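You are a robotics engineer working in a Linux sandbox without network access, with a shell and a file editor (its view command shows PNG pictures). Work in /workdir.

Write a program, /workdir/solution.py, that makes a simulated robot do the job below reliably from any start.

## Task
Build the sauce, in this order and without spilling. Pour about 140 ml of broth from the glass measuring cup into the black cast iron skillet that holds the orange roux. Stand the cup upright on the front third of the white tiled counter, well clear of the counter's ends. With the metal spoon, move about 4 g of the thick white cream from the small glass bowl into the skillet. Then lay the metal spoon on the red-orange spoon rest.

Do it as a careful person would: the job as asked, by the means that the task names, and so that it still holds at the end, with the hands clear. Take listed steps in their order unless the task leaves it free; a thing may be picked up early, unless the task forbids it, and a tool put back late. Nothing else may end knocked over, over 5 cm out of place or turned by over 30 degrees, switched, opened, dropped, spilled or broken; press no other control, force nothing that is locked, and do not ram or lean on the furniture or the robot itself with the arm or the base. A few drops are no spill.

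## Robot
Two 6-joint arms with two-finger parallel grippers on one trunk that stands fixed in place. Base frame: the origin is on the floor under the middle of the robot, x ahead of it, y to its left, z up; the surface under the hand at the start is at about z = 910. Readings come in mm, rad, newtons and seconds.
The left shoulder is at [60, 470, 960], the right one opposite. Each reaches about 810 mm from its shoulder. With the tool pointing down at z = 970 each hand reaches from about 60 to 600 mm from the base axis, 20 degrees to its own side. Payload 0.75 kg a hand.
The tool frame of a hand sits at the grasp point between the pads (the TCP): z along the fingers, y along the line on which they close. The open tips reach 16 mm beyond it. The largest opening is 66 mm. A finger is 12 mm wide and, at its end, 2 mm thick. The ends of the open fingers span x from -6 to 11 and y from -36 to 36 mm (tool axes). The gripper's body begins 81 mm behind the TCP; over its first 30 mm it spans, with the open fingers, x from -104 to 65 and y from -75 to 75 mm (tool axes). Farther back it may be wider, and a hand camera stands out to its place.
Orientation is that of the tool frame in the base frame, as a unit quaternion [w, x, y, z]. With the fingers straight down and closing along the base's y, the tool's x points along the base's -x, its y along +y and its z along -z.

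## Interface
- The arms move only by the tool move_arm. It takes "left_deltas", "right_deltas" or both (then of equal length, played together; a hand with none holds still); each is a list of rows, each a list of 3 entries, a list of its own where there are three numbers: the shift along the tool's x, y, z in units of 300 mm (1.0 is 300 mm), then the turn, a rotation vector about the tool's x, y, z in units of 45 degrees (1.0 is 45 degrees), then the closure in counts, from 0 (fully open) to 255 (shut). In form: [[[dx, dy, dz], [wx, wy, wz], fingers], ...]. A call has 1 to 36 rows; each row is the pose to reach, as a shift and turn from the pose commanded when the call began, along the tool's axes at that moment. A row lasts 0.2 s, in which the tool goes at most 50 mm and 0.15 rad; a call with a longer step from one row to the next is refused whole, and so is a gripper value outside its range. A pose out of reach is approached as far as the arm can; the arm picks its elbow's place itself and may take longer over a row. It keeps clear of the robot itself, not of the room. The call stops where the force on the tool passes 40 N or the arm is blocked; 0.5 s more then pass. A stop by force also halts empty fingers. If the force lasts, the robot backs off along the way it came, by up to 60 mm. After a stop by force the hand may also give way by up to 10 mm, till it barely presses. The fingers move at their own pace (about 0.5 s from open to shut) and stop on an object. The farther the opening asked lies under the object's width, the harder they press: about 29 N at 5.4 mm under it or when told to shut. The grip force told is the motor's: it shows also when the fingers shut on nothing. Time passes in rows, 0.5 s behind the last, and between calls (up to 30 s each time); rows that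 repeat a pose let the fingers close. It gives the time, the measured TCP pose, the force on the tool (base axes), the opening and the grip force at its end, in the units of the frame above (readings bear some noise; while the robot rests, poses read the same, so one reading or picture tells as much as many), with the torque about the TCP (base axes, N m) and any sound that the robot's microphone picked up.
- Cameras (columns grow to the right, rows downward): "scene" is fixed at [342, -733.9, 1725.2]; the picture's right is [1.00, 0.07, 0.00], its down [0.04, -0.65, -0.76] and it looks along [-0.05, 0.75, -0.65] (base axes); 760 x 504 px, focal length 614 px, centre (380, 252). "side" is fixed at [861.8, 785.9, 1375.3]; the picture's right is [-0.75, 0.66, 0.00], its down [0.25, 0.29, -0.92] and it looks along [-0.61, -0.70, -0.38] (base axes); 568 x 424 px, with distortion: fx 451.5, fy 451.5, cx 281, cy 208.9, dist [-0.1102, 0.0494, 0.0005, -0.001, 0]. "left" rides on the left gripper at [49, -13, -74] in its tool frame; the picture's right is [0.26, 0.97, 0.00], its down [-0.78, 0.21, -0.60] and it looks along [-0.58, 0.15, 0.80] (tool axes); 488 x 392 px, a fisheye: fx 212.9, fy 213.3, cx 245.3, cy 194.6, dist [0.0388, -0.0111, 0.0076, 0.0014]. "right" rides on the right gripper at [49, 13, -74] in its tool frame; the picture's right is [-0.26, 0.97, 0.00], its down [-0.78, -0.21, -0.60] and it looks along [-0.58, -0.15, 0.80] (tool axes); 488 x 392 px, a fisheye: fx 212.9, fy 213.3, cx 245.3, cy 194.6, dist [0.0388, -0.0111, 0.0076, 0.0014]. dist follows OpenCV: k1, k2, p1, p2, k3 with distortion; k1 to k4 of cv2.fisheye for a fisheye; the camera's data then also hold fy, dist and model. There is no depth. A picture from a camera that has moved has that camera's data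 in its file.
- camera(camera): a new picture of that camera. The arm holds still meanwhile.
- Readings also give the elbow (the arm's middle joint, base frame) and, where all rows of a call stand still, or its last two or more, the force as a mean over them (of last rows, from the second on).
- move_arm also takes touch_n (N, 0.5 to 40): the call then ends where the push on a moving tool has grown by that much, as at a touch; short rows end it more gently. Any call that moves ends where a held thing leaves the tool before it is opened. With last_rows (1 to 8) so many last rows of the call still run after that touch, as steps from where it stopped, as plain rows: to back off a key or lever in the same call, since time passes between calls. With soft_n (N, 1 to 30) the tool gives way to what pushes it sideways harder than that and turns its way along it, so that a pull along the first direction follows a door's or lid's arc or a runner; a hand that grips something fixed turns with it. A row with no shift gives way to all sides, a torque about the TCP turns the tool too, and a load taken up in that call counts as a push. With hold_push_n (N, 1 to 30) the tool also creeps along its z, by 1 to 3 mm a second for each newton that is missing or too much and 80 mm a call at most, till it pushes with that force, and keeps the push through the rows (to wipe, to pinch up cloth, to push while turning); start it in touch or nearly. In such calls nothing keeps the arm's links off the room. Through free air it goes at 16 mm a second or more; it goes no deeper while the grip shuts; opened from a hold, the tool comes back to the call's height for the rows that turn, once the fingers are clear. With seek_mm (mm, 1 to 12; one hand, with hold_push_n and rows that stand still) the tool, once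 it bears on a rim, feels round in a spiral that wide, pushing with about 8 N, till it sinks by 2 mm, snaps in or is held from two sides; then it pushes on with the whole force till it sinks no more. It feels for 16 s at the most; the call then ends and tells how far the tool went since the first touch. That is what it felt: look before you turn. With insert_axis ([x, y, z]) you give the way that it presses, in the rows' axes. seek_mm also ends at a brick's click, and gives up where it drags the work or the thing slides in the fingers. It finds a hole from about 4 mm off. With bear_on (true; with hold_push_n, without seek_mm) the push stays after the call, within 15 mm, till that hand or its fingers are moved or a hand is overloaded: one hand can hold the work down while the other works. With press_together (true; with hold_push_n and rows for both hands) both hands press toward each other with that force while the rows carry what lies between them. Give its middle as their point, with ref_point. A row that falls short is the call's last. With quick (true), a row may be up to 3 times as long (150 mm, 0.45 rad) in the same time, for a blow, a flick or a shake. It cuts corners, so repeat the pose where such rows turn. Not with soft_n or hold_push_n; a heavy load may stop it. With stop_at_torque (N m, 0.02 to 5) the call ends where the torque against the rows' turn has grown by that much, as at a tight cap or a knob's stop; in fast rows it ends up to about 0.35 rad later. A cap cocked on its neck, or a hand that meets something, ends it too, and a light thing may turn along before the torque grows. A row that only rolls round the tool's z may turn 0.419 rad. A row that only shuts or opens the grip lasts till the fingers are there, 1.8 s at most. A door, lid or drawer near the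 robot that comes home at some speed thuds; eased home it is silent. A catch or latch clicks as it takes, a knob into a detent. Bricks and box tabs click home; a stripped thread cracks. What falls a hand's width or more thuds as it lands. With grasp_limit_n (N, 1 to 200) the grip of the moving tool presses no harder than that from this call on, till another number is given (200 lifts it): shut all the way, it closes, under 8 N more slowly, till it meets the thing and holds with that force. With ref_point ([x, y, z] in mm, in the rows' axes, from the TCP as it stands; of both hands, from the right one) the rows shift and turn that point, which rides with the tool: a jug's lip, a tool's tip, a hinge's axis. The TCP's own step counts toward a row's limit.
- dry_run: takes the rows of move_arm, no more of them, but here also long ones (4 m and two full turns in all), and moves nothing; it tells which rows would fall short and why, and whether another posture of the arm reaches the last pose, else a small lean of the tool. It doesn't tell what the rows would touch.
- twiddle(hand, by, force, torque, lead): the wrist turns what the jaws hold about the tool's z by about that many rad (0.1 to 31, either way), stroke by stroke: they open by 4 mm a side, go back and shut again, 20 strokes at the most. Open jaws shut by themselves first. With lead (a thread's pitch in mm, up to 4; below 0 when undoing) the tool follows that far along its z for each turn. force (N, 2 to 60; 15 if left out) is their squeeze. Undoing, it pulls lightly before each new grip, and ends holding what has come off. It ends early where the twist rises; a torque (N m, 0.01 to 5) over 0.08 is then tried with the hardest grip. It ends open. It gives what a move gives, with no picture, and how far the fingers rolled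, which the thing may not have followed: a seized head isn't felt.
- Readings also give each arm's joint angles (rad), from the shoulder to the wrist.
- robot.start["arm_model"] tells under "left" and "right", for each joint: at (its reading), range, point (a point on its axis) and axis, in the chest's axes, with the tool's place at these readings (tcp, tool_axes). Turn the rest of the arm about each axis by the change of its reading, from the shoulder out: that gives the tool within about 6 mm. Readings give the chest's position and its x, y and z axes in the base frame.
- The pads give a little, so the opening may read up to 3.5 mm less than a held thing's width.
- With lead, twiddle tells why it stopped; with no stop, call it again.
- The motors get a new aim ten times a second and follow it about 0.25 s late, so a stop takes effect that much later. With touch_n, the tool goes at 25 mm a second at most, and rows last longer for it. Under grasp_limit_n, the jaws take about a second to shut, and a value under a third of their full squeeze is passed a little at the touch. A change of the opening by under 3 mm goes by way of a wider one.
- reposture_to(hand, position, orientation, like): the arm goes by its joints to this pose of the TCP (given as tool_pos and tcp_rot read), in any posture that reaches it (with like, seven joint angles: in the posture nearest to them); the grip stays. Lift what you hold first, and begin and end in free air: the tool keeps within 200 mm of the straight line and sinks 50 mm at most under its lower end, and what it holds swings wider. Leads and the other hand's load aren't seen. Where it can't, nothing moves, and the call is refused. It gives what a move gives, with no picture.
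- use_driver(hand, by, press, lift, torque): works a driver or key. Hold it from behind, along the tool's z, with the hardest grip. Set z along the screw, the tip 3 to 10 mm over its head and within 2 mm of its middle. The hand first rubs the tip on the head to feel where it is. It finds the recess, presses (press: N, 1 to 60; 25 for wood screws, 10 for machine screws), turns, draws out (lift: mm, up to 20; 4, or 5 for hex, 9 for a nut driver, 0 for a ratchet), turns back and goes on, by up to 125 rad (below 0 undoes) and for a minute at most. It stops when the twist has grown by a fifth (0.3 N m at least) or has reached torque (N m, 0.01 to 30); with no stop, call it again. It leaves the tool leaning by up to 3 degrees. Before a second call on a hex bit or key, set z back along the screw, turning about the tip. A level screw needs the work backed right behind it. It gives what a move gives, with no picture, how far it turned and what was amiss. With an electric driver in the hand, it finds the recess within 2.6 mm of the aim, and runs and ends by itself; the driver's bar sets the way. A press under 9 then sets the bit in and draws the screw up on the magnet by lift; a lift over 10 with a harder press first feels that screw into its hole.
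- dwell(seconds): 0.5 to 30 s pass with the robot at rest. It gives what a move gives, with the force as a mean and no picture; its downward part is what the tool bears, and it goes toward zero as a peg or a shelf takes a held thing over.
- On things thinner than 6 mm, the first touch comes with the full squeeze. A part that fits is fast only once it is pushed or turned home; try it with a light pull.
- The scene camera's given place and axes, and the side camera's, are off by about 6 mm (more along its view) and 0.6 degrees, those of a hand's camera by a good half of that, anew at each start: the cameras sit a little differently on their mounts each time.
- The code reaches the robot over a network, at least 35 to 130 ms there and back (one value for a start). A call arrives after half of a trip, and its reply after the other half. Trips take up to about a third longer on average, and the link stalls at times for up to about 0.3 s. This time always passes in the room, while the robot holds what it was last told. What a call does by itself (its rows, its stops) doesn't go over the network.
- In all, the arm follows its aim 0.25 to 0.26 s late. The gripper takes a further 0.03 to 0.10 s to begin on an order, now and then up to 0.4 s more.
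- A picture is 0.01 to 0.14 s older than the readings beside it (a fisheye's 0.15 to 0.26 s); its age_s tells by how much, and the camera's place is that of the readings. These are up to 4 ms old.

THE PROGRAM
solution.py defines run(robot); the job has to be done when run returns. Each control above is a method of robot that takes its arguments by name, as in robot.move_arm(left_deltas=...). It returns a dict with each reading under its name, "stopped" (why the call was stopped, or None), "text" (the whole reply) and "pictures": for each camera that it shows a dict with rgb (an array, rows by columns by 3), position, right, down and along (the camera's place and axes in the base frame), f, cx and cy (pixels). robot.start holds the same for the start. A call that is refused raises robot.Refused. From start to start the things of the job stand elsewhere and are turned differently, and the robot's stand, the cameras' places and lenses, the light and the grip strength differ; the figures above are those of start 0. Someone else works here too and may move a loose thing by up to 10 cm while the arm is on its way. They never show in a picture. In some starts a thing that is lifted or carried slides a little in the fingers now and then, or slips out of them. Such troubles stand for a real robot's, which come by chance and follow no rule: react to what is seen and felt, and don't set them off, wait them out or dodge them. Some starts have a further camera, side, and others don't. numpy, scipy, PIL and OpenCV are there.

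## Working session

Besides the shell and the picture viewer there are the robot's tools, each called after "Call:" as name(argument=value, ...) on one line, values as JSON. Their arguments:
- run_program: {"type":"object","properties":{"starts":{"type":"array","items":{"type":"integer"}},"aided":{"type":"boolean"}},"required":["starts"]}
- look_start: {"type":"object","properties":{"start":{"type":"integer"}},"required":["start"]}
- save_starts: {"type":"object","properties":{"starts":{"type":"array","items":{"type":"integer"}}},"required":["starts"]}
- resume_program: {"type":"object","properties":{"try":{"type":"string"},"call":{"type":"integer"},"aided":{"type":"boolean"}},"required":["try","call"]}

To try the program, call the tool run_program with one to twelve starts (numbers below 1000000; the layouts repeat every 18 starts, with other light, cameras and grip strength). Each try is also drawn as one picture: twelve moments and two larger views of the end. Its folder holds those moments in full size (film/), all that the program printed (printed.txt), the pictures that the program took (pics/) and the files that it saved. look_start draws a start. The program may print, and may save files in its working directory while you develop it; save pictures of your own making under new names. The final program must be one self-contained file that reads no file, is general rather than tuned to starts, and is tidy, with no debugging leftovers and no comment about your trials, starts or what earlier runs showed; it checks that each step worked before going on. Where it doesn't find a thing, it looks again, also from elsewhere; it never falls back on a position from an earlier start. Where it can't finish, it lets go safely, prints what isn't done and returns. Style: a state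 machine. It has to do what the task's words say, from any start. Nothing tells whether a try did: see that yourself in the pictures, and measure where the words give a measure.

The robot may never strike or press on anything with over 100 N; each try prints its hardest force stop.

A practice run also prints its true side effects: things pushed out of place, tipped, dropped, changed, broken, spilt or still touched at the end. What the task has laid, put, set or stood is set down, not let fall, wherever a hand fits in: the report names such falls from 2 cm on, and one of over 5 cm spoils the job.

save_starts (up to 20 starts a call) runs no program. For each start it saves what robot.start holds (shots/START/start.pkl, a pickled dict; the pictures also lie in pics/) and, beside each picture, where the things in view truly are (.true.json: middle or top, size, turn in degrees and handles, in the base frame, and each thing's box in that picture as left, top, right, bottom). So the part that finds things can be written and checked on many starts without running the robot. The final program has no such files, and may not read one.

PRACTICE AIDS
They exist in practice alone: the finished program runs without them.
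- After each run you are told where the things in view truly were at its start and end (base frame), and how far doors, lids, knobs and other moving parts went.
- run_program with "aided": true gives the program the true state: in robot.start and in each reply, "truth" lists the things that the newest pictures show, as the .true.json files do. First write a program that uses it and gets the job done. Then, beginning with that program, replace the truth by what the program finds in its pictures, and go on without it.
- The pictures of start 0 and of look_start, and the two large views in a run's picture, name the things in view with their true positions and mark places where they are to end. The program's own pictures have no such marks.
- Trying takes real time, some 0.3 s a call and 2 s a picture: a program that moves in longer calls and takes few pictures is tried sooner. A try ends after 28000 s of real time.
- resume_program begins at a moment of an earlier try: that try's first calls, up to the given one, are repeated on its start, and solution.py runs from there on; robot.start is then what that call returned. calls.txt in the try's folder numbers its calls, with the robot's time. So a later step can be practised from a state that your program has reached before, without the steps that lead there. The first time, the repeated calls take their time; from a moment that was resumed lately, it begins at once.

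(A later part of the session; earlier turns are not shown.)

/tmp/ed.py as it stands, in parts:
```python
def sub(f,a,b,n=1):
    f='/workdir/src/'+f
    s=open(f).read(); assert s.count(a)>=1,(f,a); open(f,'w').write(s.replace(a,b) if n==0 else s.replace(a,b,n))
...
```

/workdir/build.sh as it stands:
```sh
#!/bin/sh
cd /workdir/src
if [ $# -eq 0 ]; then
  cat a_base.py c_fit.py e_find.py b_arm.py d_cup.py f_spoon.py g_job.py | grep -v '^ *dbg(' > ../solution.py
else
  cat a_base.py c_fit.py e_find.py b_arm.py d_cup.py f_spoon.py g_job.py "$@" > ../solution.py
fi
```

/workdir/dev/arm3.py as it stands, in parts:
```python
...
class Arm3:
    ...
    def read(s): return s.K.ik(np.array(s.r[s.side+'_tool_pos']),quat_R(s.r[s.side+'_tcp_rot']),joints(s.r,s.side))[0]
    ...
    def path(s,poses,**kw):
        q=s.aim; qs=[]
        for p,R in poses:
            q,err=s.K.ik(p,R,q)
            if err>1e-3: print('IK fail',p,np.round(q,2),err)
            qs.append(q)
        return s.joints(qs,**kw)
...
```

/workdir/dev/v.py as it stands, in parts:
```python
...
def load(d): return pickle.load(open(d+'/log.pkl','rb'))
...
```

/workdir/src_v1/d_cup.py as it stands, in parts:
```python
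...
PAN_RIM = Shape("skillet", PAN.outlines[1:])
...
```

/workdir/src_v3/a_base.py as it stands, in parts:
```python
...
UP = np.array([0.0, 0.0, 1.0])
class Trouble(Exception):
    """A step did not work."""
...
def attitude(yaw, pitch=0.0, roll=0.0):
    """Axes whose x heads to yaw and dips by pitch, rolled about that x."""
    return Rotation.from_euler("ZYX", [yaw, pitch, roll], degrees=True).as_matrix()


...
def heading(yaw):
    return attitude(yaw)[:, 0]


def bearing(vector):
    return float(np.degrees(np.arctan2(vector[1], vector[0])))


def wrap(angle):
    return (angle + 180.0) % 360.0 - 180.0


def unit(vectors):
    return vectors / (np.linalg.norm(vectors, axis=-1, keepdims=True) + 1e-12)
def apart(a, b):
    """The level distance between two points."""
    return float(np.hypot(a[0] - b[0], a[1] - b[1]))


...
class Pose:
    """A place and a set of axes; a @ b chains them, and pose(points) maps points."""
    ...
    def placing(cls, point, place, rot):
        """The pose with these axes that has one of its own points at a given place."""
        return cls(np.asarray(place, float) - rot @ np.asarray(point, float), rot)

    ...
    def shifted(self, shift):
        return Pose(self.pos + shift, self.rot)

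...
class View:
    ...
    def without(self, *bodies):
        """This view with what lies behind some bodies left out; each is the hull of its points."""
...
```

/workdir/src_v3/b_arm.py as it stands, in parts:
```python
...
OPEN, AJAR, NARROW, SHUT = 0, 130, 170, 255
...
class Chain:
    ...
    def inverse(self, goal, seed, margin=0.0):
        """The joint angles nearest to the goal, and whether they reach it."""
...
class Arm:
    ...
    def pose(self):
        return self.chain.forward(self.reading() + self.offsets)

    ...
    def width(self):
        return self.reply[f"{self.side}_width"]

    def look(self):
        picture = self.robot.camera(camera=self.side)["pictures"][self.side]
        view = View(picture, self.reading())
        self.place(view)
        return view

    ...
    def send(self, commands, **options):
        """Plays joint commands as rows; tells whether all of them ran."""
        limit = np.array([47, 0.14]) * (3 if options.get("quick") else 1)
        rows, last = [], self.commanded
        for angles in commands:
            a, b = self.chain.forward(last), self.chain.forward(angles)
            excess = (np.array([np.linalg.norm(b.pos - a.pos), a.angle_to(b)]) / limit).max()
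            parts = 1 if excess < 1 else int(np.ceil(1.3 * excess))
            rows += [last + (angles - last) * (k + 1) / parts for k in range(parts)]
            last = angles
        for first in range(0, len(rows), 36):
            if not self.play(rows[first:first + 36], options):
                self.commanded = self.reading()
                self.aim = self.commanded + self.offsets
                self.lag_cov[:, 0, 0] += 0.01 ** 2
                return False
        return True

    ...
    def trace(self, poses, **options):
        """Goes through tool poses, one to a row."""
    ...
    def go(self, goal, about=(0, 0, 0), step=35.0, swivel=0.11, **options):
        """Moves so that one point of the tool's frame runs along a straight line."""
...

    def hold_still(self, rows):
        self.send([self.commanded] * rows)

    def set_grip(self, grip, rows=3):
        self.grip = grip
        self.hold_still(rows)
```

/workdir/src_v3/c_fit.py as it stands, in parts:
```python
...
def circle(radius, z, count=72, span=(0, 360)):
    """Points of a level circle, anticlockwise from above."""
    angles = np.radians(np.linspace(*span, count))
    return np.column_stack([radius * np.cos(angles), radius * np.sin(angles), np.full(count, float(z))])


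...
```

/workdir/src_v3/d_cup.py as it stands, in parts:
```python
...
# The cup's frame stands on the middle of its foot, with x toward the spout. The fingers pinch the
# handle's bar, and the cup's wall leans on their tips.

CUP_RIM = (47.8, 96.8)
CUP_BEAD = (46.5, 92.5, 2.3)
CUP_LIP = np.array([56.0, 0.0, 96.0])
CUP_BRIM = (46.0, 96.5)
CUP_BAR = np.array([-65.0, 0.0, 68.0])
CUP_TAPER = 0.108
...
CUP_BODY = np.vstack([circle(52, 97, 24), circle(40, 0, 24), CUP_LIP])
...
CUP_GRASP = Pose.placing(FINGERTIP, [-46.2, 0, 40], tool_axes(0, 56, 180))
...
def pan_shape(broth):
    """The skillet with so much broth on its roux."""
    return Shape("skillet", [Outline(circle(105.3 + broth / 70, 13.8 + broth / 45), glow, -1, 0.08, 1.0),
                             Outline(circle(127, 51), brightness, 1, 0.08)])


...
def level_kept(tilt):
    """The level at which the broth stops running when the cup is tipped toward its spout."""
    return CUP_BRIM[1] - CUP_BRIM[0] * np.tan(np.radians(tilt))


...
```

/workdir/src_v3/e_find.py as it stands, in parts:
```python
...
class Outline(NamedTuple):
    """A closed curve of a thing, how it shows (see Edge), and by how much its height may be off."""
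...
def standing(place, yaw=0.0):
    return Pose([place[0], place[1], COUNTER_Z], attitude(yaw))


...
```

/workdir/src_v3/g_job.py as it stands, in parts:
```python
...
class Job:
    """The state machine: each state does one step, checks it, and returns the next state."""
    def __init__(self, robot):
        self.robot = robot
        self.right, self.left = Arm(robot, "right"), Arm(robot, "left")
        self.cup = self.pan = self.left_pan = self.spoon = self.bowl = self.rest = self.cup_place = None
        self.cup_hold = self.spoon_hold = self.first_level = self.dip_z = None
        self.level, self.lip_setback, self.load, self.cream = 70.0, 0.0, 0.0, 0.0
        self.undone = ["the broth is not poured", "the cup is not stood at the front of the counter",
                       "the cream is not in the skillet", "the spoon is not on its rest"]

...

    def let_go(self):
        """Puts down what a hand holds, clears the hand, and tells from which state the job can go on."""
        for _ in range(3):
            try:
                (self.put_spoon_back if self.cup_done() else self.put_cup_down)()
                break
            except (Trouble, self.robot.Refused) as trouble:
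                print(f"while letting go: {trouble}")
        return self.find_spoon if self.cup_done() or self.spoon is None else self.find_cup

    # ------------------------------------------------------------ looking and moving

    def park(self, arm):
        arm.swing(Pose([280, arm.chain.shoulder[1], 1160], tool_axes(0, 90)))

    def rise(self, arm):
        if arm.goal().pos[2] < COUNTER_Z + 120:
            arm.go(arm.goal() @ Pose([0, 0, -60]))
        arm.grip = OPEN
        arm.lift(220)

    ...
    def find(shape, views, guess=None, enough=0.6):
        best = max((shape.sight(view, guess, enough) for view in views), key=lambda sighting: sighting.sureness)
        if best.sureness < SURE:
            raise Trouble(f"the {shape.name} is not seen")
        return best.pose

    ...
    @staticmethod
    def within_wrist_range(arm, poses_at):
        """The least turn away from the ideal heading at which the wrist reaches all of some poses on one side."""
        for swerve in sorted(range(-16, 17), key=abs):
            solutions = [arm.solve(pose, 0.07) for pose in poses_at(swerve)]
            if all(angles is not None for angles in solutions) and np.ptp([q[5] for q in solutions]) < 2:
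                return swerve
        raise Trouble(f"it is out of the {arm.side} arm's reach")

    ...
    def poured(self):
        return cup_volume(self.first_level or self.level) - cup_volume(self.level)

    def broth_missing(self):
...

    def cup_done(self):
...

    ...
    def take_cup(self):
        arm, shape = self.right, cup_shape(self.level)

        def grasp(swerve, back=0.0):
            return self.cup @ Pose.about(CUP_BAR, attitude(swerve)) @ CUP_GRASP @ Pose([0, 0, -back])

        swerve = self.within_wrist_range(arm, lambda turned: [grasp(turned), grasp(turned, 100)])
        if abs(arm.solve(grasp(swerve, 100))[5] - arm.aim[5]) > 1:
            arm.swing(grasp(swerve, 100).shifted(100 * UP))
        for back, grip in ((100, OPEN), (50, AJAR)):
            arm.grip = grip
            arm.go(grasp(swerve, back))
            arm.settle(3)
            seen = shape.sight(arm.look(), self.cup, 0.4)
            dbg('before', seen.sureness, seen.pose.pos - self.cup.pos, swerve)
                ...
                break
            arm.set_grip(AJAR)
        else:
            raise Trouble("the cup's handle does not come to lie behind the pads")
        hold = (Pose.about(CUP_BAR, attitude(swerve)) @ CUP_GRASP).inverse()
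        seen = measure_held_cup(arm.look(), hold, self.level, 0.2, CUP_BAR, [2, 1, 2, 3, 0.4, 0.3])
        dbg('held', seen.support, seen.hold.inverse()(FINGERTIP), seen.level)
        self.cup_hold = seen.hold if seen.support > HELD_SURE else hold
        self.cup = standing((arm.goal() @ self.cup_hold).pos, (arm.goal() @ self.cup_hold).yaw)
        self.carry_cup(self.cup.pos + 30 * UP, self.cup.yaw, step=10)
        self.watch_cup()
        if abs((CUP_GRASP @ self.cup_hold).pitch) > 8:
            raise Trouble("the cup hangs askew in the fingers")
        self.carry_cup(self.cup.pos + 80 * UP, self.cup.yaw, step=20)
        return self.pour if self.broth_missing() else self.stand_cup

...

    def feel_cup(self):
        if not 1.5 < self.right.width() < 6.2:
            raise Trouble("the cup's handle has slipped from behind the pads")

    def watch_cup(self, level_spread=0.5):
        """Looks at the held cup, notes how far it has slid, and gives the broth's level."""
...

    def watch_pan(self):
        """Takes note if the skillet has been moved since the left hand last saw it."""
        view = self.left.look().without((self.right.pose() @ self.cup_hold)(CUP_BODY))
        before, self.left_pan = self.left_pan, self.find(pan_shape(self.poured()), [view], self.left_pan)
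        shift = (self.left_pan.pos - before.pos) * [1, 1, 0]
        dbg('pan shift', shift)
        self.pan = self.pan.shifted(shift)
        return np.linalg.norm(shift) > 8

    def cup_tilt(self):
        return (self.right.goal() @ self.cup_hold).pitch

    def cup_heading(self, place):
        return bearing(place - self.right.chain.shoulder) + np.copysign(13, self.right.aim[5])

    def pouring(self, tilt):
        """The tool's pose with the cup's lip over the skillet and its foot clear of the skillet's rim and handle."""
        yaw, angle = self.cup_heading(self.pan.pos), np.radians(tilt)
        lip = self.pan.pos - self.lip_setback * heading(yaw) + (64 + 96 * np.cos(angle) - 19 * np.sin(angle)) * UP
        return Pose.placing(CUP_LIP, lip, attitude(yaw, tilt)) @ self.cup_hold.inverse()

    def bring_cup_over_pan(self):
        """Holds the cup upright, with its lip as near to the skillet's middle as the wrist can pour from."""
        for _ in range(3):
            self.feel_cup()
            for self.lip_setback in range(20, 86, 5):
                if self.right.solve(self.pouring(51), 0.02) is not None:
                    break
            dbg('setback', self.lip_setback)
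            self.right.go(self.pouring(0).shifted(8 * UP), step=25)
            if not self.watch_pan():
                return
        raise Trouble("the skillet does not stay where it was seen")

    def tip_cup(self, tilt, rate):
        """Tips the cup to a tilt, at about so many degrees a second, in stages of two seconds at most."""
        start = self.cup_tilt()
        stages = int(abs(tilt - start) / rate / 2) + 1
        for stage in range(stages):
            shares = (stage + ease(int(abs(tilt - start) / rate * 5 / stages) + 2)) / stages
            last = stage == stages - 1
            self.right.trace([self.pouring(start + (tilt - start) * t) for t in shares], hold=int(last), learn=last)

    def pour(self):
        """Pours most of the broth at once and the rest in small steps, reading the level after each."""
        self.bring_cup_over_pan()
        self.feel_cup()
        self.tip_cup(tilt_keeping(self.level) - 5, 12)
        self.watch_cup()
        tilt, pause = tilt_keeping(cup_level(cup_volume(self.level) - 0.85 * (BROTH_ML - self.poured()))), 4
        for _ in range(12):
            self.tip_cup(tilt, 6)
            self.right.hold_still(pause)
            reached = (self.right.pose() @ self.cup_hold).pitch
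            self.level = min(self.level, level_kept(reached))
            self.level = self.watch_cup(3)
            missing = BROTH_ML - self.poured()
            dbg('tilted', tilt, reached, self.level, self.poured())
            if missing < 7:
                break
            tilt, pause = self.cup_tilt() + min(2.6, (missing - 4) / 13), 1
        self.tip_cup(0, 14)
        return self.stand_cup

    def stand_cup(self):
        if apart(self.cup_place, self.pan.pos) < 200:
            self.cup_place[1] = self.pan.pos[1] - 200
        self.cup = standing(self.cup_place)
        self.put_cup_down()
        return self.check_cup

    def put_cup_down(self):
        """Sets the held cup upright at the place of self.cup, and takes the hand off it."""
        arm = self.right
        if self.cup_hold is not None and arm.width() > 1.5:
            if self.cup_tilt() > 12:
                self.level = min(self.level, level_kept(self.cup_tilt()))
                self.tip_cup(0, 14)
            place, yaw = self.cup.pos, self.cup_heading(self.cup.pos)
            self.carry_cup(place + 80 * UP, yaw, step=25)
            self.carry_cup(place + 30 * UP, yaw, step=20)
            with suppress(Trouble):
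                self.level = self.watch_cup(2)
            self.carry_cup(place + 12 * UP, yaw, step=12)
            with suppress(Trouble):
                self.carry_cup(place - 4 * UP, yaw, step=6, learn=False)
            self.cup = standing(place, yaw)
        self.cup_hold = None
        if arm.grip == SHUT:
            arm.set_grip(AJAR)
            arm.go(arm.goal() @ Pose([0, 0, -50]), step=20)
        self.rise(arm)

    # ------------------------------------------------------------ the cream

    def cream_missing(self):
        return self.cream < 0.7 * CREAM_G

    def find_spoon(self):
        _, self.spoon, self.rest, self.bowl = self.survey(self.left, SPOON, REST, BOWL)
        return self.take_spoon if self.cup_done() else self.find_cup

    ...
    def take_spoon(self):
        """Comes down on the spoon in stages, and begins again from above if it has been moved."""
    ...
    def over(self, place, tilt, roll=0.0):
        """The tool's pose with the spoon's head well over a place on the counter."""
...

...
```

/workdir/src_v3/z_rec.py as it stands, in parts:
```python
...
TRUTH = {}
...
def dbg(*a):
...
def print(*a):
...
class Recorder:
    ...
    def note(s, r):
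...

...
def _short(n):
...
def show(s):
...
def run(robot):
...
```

```bash
cd /workdir; cat dev/ed.py; python - <<'EOF'
import sys; sys.path.insert(0,'dev')
from ed import sub,between
sub('a_base.py','''def wrap(angle):
    return (angle + 180.0) % 360.0 - 180.0


''','')
sub('d_cup.py','CUP_LIP = np.array([56.0, 0.0, 96.0])\n','CUP_LIP = np.array([56.0, 0.0, 96.0])\nCUP_TOE = np.array([37.5, 0.0, 0.0])\n')
sub('d_cup.py','CUP_RIM = (47.8, 96.8)\n','PAN_RIM = (127.0, 51.0)\nRIM_GAP = 8.0\nCARRY_HEIGHT = 14.0\nCUP_RIM = (47.8, 96.8)\n')
sub('d_cup.py','Outline(circle(127, 51), brightness, 1, 0.08)','Outline(circle(*PAN_RIM), brightness, 1, 0.08)')
sub('d_cup.py','''# handle's bar, and the cup's wall leans on their tips.''','''# handle's bar, and the cup's wall leans on their tips. The cup is carried and tipped close over the
# counter, so that it has not far to fall if it slips. Its toe is the edge of the foot under the spout.''')
s=open('src/g_job.py').read()
a=s.index('    def let_go(self):'); b=s.index('    # ------------------------------------------------------------ looking and moving')
s=s[:a]+'''    def let_go(self):
        """Puts down what a hand holds, clears the hand, and tells from which state the job can go on."""
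        if self.cup_done() or self.spoon is None:
            arm, put_down, resume = self.left, self.put_spoon_back, self.find_spoon
        else:
            arm, put_down, resume = self.right, self.put_cup_down, self.check_cup if self.cup_hold else self.find_cup
        for _ in range(3):
            try:
                put_down()
                return resume
            except (Trouble, self.robot.Refused) as trouble:
                print(f"while letting go: {trouble}")
        self.cup_hold = self.spoon_hold = None
        arm.set_grip(AJAR)
        with suppress(Trouble):
            self.rise(arm)
        return resume

'''+s[b:]
s=s.replace('''    def within_wrist_range(arm, poses_at):
        """The least turn away from the ideal heading at which the wrist reaches all of some poses on one side."""
        for swerve in sorted(range(-16, 17), key=abs):
''','''    def within_wrist_range(arm, poses_at, side=0):
        """The least turn from the ideal heading at which the wrist reaches some poses, if possible on a given side."""
        for swerve, side in [(swerve, each) for each in (side, 0) for swerve in sorted(range(-16, 17), key=abs)]:
''').replace('''            if all(angles is not None for angles in solutions) and np.ptp([q[5] for q in solutions]) < 2:
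                return swerve
''','''            rolls = [angles[5] for angles in solutions if angles is not None]
            if len(rolls) == len(solutions) and np.ptp(rolls) < 2 and side * rolls[0] >= 0:
                return swerve
''')
s=s.replace("[grasp(turned), grasp(turned, 100)])","[grasp(turned), grasp(turned, 100)], side=1)")
a=s.index("        self.cup = standing((arm.goal() @ self.cup_hold).pos"); b=s.index('    def feel_cup(self):')
s=s[:a]+'''        held = arm.pose() @ self.cup_hold
        self.cup = Pose(held.pos, attitude(held.yaw))
        arm.expect_new_load()
        self.carry_cup(self.cup, CARRY_HEIGHT + 12, step=10)
        self.carry_cup(self.cup, CARRY_HEIGHT)
        self.watch_cup()
        if abs((CUP_GRASP @ self.cup_hold).pitch) > 8:
            raise Trouble("the cup hangs askew in the fingers")
        return self.pour if self.broth_missing() and arm.aim[5] > 0 else self.stand_cup

    def carry_cup(self, over, height, step=15, **options):
        """Brings the cup to a height over a pose; its toe goes there in a straight line."""
        goal = over.shifted(height * UP) @ self.cup_hold.inverse()
        self.right.go(goal, about=self.cup_hold(CUP_TOE), step=step, **options)

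'''+s[b:]
a=s.index("    def watch_pan(self):"); b=s.index('    def tip_cup(self')
s=s[:a]+'''    def watch_pan(self):
        """Tells whether the skillet has been moved since the left hand last saw it, and takes note."""
        view = self.left.look().without((self.right.pose() @ self.cup_hold)(CUP_BODY))
        seen = self.find(pan_shape(self.poured()), [view], self.left_pan)
        shift = (seen.pos - self.left_pan.pos) * [1, 1, 0]
        dbg('pan shift', shift)
        if np.linalg.norm(shift) < 5:
            return False
        self.pan, self.left_pan = self.pan.shifted(shift), seen
        return True

    def cup_tilt(self):
        return (self.right.goal() @ self.cup_hold).pitch

    def pouring(self, tilt):
        """The cup's pose at a tilt, on its own side of the skillet, with its wall just clear of the skillet's rim."""
        yaw, slope = bearing(self.pan.pos - self.cup.pos), np.radians(tilt) + CUP_TAPER
        height = CARRY_HEIGHT + 0.23 * tilt
        away = PAN_RIM[0] + (PAN_RIM[1] - height) * np.tan(slope) + RIM_GAP / np.cos(slope)
        toe = np.r_[self.pan.pos[:2], self.cup.pos[2] + height] - away * heading(yaw)
        return Pose.placing(CUP_TOE, toe, attitude(yaw, tilt))

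    def bring_cup_to_pan(self):
        self.watch_pan()
        for _ in range(3):
            self.carry_cup(self.pouring(0), 0)
            self.feel_cup()
            if not self.watch_pan():
                return
        raise Trouble("the skillet does not stay where it was seen")

'''+s[b:]
s=s.replace('''            self.right.trace([self.pouring(start + (tilt - start) * t) for t in shares], hold=int(last), learn=last)
''','''            self.right.trace([self.pouring(start + (tilt - start) * t) @ self.cup_hold.inverse() for t in shares],
                             hold=int(last), learn=last)
            self.feel_cup()
''')
s=s.replace('''        self.bring_cup_over_pan()
        self.feel_cup()
''','''        self.bring_cup_to_pan()
''')
a=s.index("    def stand_cup(self):"); b=s.index('    # ------------------------------------------------------------ the cream')
s=s[:a]+'''    def stand_cup(self):
        """Carries the cup to its place, and heads it so that it could be taken again."""
        arm = self.right
        if apart(self.cup_place, self.pan.pos) < 200:
            self.cup_place[1] = self.pan.pos[1] - 200
        yaw = bearing(self.cup_place - arm.chain.shoulder) + (13 if arm.aim[5] > 0 else -8)
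        self.carry_cup(Pose(np.r_[self.cup_place[:2], self.cup.pos[2]], attitude(yaw)), CARRY_HEIGHT)
        self.level = self.watch_cup(2)
        self.put_cup_down()
        return self.check_cup

    def put_cup_down(self):
        """Rights the held cup about its toe, sets it on the counter there, and takes the hand off it."""
        arm = self.right
        if self.cup_hold is not None:
            held = arm.goal() @ self.cup_hold
            self.level = min(self.level, level_kept(held.pitch))
            self.cup = Pose.placing(CUP_TOE, np.r_[held(CUP_TOE)[:2], self.cup.pos[2]], attitude(held.yaw))
            for height in (8, -7) if arm.width() > 1.5 else ():
                with suppress(Trouble):
                    self.carry_cup(self.cup, height, step=10, learn=False)
            arm.expect_new_load()
        self.cup_hold = None
        if arm.grip == SHUT:
            arm.set_grip(AJAR)
            arm.go(arm.goal() @ Pose([0, 0, -50]), step=20)
        self.rise(arm)

'''+s[b:]
s=s.replace("self.level, self.lip_setback, self.load, self.cream = 70.0, 0.0, 0.0, 0.0","self.level, self.load, self.cream = 70.0, 0.0, 0.0")
open('src/g_job.py','w').write(s)
sub('b_arm.py','''    def hold_still(self, rows):''','''    def expect_new_load(self):
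        """The sag that is seen next counts for more than what was learnt so far."""
        self.lag_cov[:, 0, 0] += 0.01 ** 2

    def hold_still(self, rows):''')
sub('b_arm.py','''                self.lag_cov[:, 0, 0] += 0.01 ** 2
                return False''','''                self.expect_new_load()
                return False''')
EOF
grep -n "wrap(\|cup_heading\|lip_setback" src/[a-g]_*.py; ./build.sh z_rec.py; cd dev; python fake2.py 2>&1 | tail -20
```

```text
def sub(f,a,b,n=1):
    f='/workdir/src/'+f
    s=open(f).read(); assert s.count(a)>=1,(f,a); open(f,'w').write(s.replace(a,b) if n==0 else s.replace(a,b,n))
def between(f,a,b,new):
    f='/workdir/src/'+f
    s=open(f).read(); i=s.index(a); j=s.index(b,i); open(f,'w').write(s[:i]+new+s[j:])
0 None [343. 369.] 171 roll 0  time 163 calls 114 cpu 4 []
1 None [368. 381.] -3 roll 0  time 154 calls 111 cpu 1 []
2 None [340. 390.] -90 roll 0 pull time 169 calls 124 cpu 2 []
3 None [447. 331.] -166 roll 0  time 156 calls 111 cpu 2 []
4 None [297. 334.] 4 roll 0  time 155 calls 111 cpu 1 []
5 None [346. 224.] 4 roll 0  time 156 calls 111 cpu 1 []
6 None [395. 320.] -15 roll 0  time 153 calls 109 cpu 1 []
7 None [365. 367.] 167 roll 0  time 162 calls 114 cpu 4 []
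8 None [255. 311.] 84 roll 0  time 163 calls 114 cpu 2 []
9 None [319. 386.] -162 roll 0  time 157 calls 113 cpu 2 []
10 None [370. 313.] 169 roll 0  time 157 calls 113 cpu 1 []
11 None [404. 408.] 155 roll 0  time 162 calls 114 cpu 2 []
12 None [386. 420.] 165 roll 0  time 163 calls 115 cpu 1 []
13 None [425. 351.] 147 roll 0  time 163 calls 114 cpu 5 []
14 None [443. 355.] -23 roll 0  time 165 calls 115 cpu 5 []
15 None [375. 319.] 6 roll 0  time 154 calls 111 cpu 1 []
16 None [364. 165.] -7 roll 0  time 155 calls 109 cpu 1 []
17 None [314. 255.] -176 roll 0  time 157 calls 111 cpu 1 []
```

```bash
cd /workdir/dev; for n in 2 3 5 16; do python fake2.py $n >/dev/null; echo == $n; grep -E " r (take_cup|pour|stand)" /tmp/debug.txt | sed 's/err \[[^]]*\]//; s/rot \[[^]]*\]//; s/F \[[^]]*\]//; s/(\[.*//' | cut -c1-150; done; python - <<'EOF'
import pickle
s=pickle.load(open('/workdir/shots/0/start.pkl','rb'))
print(s['arm_model']['right']['range'])
EOF
```

```text
== 2
   #33 t=38.4 w0 r take_cup aim [ 303.  -232.  1043.2]    w 4.5 q [ 0.74 -0.42  2.15  0.09  0.82  2.98] 
   #35 t=39.8 w0 r take_cup aim [ 321.3 -210.9 1001.8]    w 4.5 q [ 0.75 -0.28  2.19  0.1   0.65  2.97] 
   #37 t=42.4 w0 r take_cup aim [ 345.3 -184.2  960.3]    w 4.5 q [ 0.76 -0.11  2.16  0.11  0.5   2.96] 
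   #38 t=44.0 w0 r take_cup aim [ 345.3 -184.2  960.3]    w 4.5 q [ 0.76 -0.11  2.16  0.11  0.5   2.96] 
   #40 t=45.8 w0 r take_cup.carry_cup aim [ 346.4 -183.2  987.8]    w 4.5 q [ 0.76 -0.15  2.1   0.09  0.6   2.98] 
   #41 t=47.0 w0 r take_cup.carry_cup aim [ 346.4 -183.3  975.9]    w 4.5 q [ 0.76 -0.13  2.12  0.1   0.56  2.98] 
   #44 t=51.0 w0 r pour.bring_cup_to_pan.carry_cup aim [ 392.5 -172.4  975.8]    w 4.5 q [0.49 0.2  1.71 0.64 1.13 1.61] 
   #46 t=54.0 w0 r pour.tip_cup aim [ 391.  -160.9 1013.4]    w 4.5 q [0.66 0.27 1.38 0.2  1.42 2.01] 
   #48 t=56.8 w0 r pour.tip_cup aim [ 389.7 -151.2 1029. ]    w 4.5 q [0.76 0.37 1.16 0.03 1.64 2.14] 
   #49 t=59.8 w0 r pour.tip_cup aim [ 388.5 -142.2 1040.5]    w 4.5 q [ 0.84  0.51  0.92 -0.13  1.87  2.19] 
   #52 t=62.6 w0 r pour.tip_cup aim [ 388.4 -141.4 1041.5]    w 4.5 q [ 0.85  0.53  0.89 -0.15  1.9   2.19] 
   #55 t=64.6 w0 r pour.tip_cup aim [ 388.4 -141.1 1041.9]    w 4.5 q [ 0.85  0.53  0.88 -0.16  1.91  2.19] 
   #58 t=68.0 w0 r pour.tip_cup aim [ 390.8 -159.5 1016. ]    w 4.5 q [0.68 0.28 1.35 0.18 1.45 2.04] 
   #59 t=70.8 w0 r pour.tip_cup aim [ 392.6 -172.4  975.8]    w 4.5 q [0.49 0.2  1.71 0.64 1.13 1.61] 
   #60 t=74.0 w0 r stand_cup.carry_cup aim [ 331.8 -199.3  975.8]    w 4.5 q [ 0.65 -0.17  2.17  0.43  0.64  2.4 ] 
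   #62 t=75.2 w0 r stand_cup.put_cup_down.carry_cup aim [ 331.8 -199.3  969.8]    w 4.5 q [ 0.65 -0.16  2.18  0.44  0.62  2.39] 
   #63 t=76.6 w0 r stand_cup.put_cup_down.carry_cup aim [ 331.8 -199.3  954.8]    w 4.5 q [ 0.65 -0.14  2.21  0.48  0.57  2.34] 
   #64 t=77.8 w0 r stand_cup.put_cup_down aim [ 331.8 -199.3  954.8]    w 4.5 q [ 0.65 -0.14  2.21  0.48  0.57  2.34] 
   #65 t=79.4 w0 r stand_cup.put_cup_down aim [ 319.4 -224.4  996.3]    w 4.5 q [ 0.6  -0.28  2.2   0.42  0.73  2.39] 
   #66 t=80.8 w0 r stand_cup.put_cup_down.rise aim [ 304.6 -254.5 1046. ]    w 4.5 q [ 0.53 -0.43  2.15  0.39  0.94  2.4 ] 
   #67 t=82.4 w0 r stand_cup.put_cup_down.rise aim [ 304.6 -254.5 1130. ]    w 4.5 q [ 0.53 -0.43  1.87  0.34  1.2   2.52] 
== 3
   #33 t=38.6 w0 r take_cup aim [ 350.4 -329.6 1043.2]    w 4.5 q [ 0.28 -0.45  2.18  0.35  0.91  2.49] 
   #35 t=40.0 w0 r take_cup aim [ 370.1 -309.9 1001.8]    w 4.5 q [ 0.34 -0.33  2.22  0.37  0.73  2.48] 
   #37 t=42.6 w0 r take_cup aim [ 395.6 -284.4  960.3]    w 4.5 q [ 0.39 -0.16  2.21  0.41  0.57  2.46] 
   #38 t=44.2 w0 r take_cup aim [ 395.6 -284.4  960.3]    w 4.5 q [ 0.39 -0.16  2.21  0.41  0.57  2.46] 
   #40 t=46.0 w0 r take_cup.carry_cup aim [ 396.8 -283.8  987.9]    w 4.5 q [ 0.39 -0.19  2.15  0.36  0.66  2.53] 
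   #41 t=47.2 w0 r take_cup.carry_cup aim [ 396.8 -283.7  975.9]    w 4.5 q [ 0.39 -0.18  2.17  0.38  0.62  2.5 ] 
   #44 t=51.2 w0 r pour.bring_cup_to_pan.carry_cup aim [ 443.1 -272.3  975.8]    w 4.5 q [0.22 0.22 1.68 0.63 1.25 1.44] 
   #46 t=54.2 w0 r pour.tip_cup aim [ 441.5 -260.8 1013.4]    w 4.5 q [0.41 0.22 1.46 0.21 1.41 1.82] 
   #48 t=57.0 w0 r pour.tip_cup aim [ 440.2 -251.1 1029. ]    w 4.5 q [0.52 0.27 1.31 0.01 1.55 1.96] 
   #49 t=60.0 w0 r pour.tip_cup aim [ 439.  -242.1 1040.5]    w 4.5 q [ 0.62  0.35  1.17 -0.18  1.71  2.04] 
   #52 t=62.8 w0 r pour.tip_cup aim [ 438.9 -241.4 1041.5]    w 4.5 q [ 0.63  0.36  1.15 -0.2   1.73  2.05] 
   #55 t=64.8 w0 r pour.tip_cup aim [ 438.9 -241.1 1041.9]    w 4.5 q [ 0.64  0.37  1.15 -0.21  1.74  2.05] 
   #58 t=68.2 w0 r pour.tip_cup aim [ 441.3 -259.4 1016. ]    w 4.5 q [0.43 0.22 1.44 0.18 1.43 1.84] 
   #59 t=71.0 w0 r pour.tip_cup aim [ 443.1 -272.3  975.9]    w 4.5 q [0.22 0.22 1.68 0.63 1.25 1.44] 
   #60 t=74.8 w0 r stand_cup.carry_cup aim [ 370.1 -290.3  975.9]    w 4.5 q [ 0.41 -0.27  2.26  0.37  0.62  2.52] 
   #62 t=76.0 w0 r stand_cup.put_cup_down.carry_cup aim [ 370.1 -290.3  969.9]    w 4.5 q [ 0.41 -0.26  2.27  0.38  0.6   2.5 ] 
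   #63 t=77.4 w0 r stand_cup.put_cup_down.carry_cup aim [ 370.1 -290.3  954.9]    w 4.5 q [ 0.41 -0.23  2.31  0.41  0.54  2.46] 
   #64 t=78.6 w0 r stand_cup.put_cup_down aim [ 370.1 -290.3  954.9]    w 4.5 q [ 0.41 -0.23  2.31  0.41  0.54  2.46] 
   #65 t=80.2 w0 r stand_cup.put_cup_down aim [ 350.4 -310.1  996.3]    w 4.5 q [ 0.36 -0.38  2.29  0.36  0.72  2.5 ] 
   #66 t=81.6 w0 r stand_cup.put_cup_down.rise aim [ 326.8 -334.  1046.1]    w 4.5 q [ 0.29 -0.53  2.23  0.34  0.94  2.51] 
   #67 t=83.2 w0 r stand_cup.put_cup_down.rise aim [ 326.8 -334.  1130. ]    w 4.5 q [ 0.29 -0.53  1.94  0.29  1.2   2.61] 
== 5
   #33 t=39.8 w0 r take_cup aim [ 300.4 -379.6 1043.2]    w 4.5 q [ 0.07 -0.66  2.31  0.43  1.06  2.29] 
   #35 t=41.2 w0 r take_cup aim [ 320.1 -359.9 1001.8]    w 4.5 q [ 0.17 -0.55  2.39  0.45  0.85  2.31] 
   #37 t=43.8 w0 r take_cup aim [ 345.6 -334.4  960.3]    w 4.5 q [ 0.27 -0.37  2.41  0.49  0.63  2.29] 
   #38 t=45.4 w0 r take_cup aim [ 345.6 -334.4  960.3]    w 4.5 q [ 0.27 -0.37  2.41  0.49  0.63  2.29] 
   #40 t=47.0 w0 r take_cup.carry_cup aim [ 345.6 -334.5  986.2]    w 4.5 q [ 0.27 -0.41  2.35  0.44  0.73  2.36] 
   #41 t=48.2 w0 r take_cup.carry_cup aim [ 345.6 -334.4  974.2]    w 4.5 q [ 0.27 -0.4   2.38  0.46  0.68  2.33] 
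   #44 t=52.2 w0 r pour.bring_cup_to_pan.carry_cup aim [ 391.4 -322.5  974.2]    w 4.5 q [0.11 0.04 1.93 0.63 1.25 1.32] 
   #46 t=55.2 w0 r pour.tip_cup aim [ 390.  -311.  1011.8]    w 4.5 q [0.34 0.   1.75 0.21 1.35 1.74] 
   #48 t=58.0 w0 r pour.tip_cup aim [ 388.7 -301.3 1027.3]    w 4.5 q [0.47 0.04 1.63 0.01 1.47 1.91] 
   #49 t=61.0 w0 r pour.tip_cup aim [ 387.6 -292.3 1038.8]    w 4.5 q [ 0.59  0.1   1.53 -0.18  1.6   2.04] 
   #52 t=63.8 w0 r pour.tip_cup aim [ 387.5 -291.5 1039.9]    w 4.5 q [ 0.6   0.11  1.52 -0.2   1.62  2.05] 
   #55 t=65.8 w0 r pour.tip_cup aim [ 387.5 -291.3 1040.2]    w 4.5 q [ 0.61  0.11  1.51 -0.21  1.62  2.05] 
   #58 t=69.2 w0 r pour.tip_cup aim [ 389.8 -309.6 1014.4]    w 4.5 q [0.36 0.   1.73 0.18 1.37 1.77] 
   #59 t=72.0 w0 r pour.tip_cup aim [ 391.5 -322.6  974.2]    w 4.5 q [0.11 0.04 1.93 0.63 1.25 1.32] 
   #60 t=76.0 w0 r stand_cup.carry_cup aim [ 318.2 -338.3  974.2]    w 4.5 q [ 0.31 -0.51  2.46  0.39  0.68  2.46] 
   #62 t=77.2 w0 r stand_cup.put_cup_down.carry_cup aim [ 318.2 -338.3  968.2]    w 4.5 q [ 0.31 -0.5   2.47  0.4   0.66  2.45] 
   #63 t=78.6 w0 r stand_cup.put_cup_down.carry_cup aim [ 318.2 -338.4  953.2]    w 4.5 q [ 0.31 -0.47  2.51  0.43  0.6   2.4 ] 
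   #64 t=79.8 w0 r stand_cup.put_cup_down aim [ 318.2 -338.4  953.2]    w 4.5 q [ 0.31 -0.47  2.51  0.43  0.6   2.4 ] 
   #65 t=81.4 w0 r stand_cup.put_cup_down aim [ 297.7 -357.3  994.7]    w 4.5 q [ 0.23 -0.64  2.46  0.38  0.82  2.44] 
   #66 t=82.8 w0 r stand_cup.put_cup_down.rise aim [ 273.  -380.  1044.4]    w 4.5 q [ 0.11 -0.78  2.37  0.38  1.09  2.41] 
   #67 t=84.4 w0 r stand_cup.put_cup_down.rise aim [ 273. -380. 1130.]    w 4.5 q [ 0.11 -0.74  2.06  0.35  1.34  2.51] 
== 16
   #33 t=39.8 w0 r take_cup aim [ 350.4 -429.6 1043.2]    w 4.5 q [-0.18 -0.47  2.19  0.54  1.11  2.01] 
   #35 t=41.2 w0 r take_cup aim [ 370.1 -409.9 1001.8]    w 4.5 q [-0.08 -0.37  2.26  0.56  0.92  2.  ] 
   #37 t=43.8 w0 r take_cup aim [ 395.6 -384.4  960.3]    w 4.5 q [ 0.03 -0.22  2.28  0.62  0.73  1.99] 
   #38 t=45.4 w0 r take_cup aim [ 395.6 -384.4  960.3]    w 4.5 q [ 0.03 -0.22  2.28  0.62  0.73  1.99] 
   #40 t=47.0 w0 r take_cup.carry_cup aim [ 395.6 -384.4  986.2]    w 4.5 q [ 0.03 -0.26  2.22  0.56  0.81  2.07] 
   #41 t=48.2 w0 r take_cup.carry_cup aim [ 395.7 -384.4  974.2]    w 4.5 q [ 0.03 -0.25  2.25  0.58  0.77  2.03] 
   #44 t=52.2 w0 r pour.bring_cup_to_pan.carry_cup aim [ 441.6 -372.5  974.2]    w 4.5 q [-0.03  0.19  1.74  0.6   1.37  1.24] 
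   #46 t=55.2 w0 r pour.tip_cup aim [ 440.2 -360.9 1011.8]    w 4.5 q [0.17 0.12 1.6  0.22 1.42 1.58] 
   #48 t=58.0 w0 r pour.tip_cup aim [ 438.9 -351.3 1027.3]    w 4.5 q [0.3  0.13 1.52 0.01 1.49 1.74] 
   #49 t=61.0 w0 r pour.tip_cup aim [ 437.8 -342.3 1038.9]    w 4.5 q [ 0.42  0.17  1.44 -0.19  1.59  1.87] 
   #52 t=63.8 w0 r pour.tip_cup aim [ 437.7 -341.5 1039.8]    w 4.5 q [ 0.43  0.17  1.43 -0.21  1.6   1.88] 
   #55 t=65.8 w0 r pour.tip_cup aim [ 437.6 -341.2 1040.2]    w 4.5 q [ 0.44  0.18  1.43 -0.22  1.61  1.88] 
   #58 t=69.2 w0 r pour.tip_cup aim [ 440.  -359.6 1014.4]    w 4.5 q [0.19 0.12 1.59 0.18 1.43 1.61] 
   #59 t=72.0 w0 r pour.tip_cup aim [ 441.7 -372.5  974.2]    w 4.5 q [-0.03  0.19  1.74  0.6   1.37  1.24] 
   #60 t=76.4 w0 r stand_cup.carry_cup aim [ 361.6 -379.6  974.2]    w 4.5 q [ 0.15 -0.41  2.39  0.38  0.64  2.48] 
   #62 t=77.6 w0 r stand_cup.put_cup_down.carry_cup aim [ 361.6 -379.6  968.2]    w 4.5 q [ 0.15 -0.4   2.41  0.39  0.62  2.47] 
   #63 t=79.0 w0 r stand_cup.put_cup_down.carry_cup aim [ 361.6 -379.7  953.2]    w 4.5 q [ 0.15 -0.38  2.44  0.43  0.57  2.42] 
   #64 t=80.2 w0 r stand_cup.put_cup_down aim [ 361.6 -379.7  953.2]    w 4.5 q [ 0.15 -0.38  2.44  0.43  0.57  2.42] 
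   #65 t=81.8 w0 r stand_cup.put_cup_down aim [ 337.9 -394.5  994.7]    w 4.5 q [ 0.09 -0.54  2.41  0.38  0.77  2.46] 
   #66 t=83.2 w0 r stand_cup.put_cup_down.rise aim [ 309.5 -412.3 1044.4]    w 4.5 q [-0.01 -0.69  2.32  0.36  1.02  2.45] 
   #67 t=84.8 w0 r stand_cup.put_cup_down.rise aim [ 309.5 -412.3 1130. ]    w 4.5 q [-0.01 -0.67  2.03  0.32  1.28  2.56] 
[[-3.05433, 3.05433], [-1.81514, 1.22173], [0.0, 0.0], [0.03491, 3.10669], [-3.05433, 3.05433], [-1.8326, 2.19911], [-3.05433, 3.05433]]
```

```bash
cd /workdir; cat > src/x10.py <<'EOF'


def _run(robot):
    job = Job(robot)
    job.take_spoon = lambda: None
    job.take_spoon.__name__ = 'end'
    plan = {(346, 224): 'tip', (364, 165): 'poured', (386, 420): 'carry'}
    done = []
    def when():
        return plan.get(tuple(int(v) for v in TRUTH['spoon']['centre'][:2]))
    def weaken():
        if done: return
        done.append(1); arm = job.right
        arm.send([arm.commanded] * 3, grasp_limit_n=2); show(arm)
        arm.send([arm.commanded] * 2, grasp_limit_n=200); show(arm)
        print('weakened', when(), arm.width(), _short('measuring cup'))
    watch, pan = job.watch_cup, job.watch_pan
    def watch_cup(*a):
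        tilt = job.cup_tilt()
        if when() == 'tip' and 15 < tilt < 30 or when() == 'poured' and tilt > 40: weaken()
        return watch(*a)
    def watch_pan():
        if when() == 'carry': weaken()
        return pan()
    job.watch_cup, job.watch_pan = watch_cup, watch_pan
    job.run()
EOF
./build.sh z_rec.py x10.py; cd dev; python fake2.py 5 16 12 3
```

```text
5 None [346. 224.] 4 roll 0  time 91 calls 72 cpu 1 ['Not done: the cream is not in the skillet; the spoon is not on its rest.']
16 None [364. 165.] -7 roll 0  time 92 calls 72 cpu 1 ['Not done: the cream is not in the skillet; the spoon is not on its rest.']
12 None [386. 420.] 165 roll 0  time 90 calls 73 cpu 1 ['Not done: the cream is not in the skillet; the spoon is not on its rest.']
3 None [447. 331.] -166 roll 0  time 88 calls 70 cpu 1 ['Not done: the cream is not in the skillet; the spoon is not on its rest.']
```

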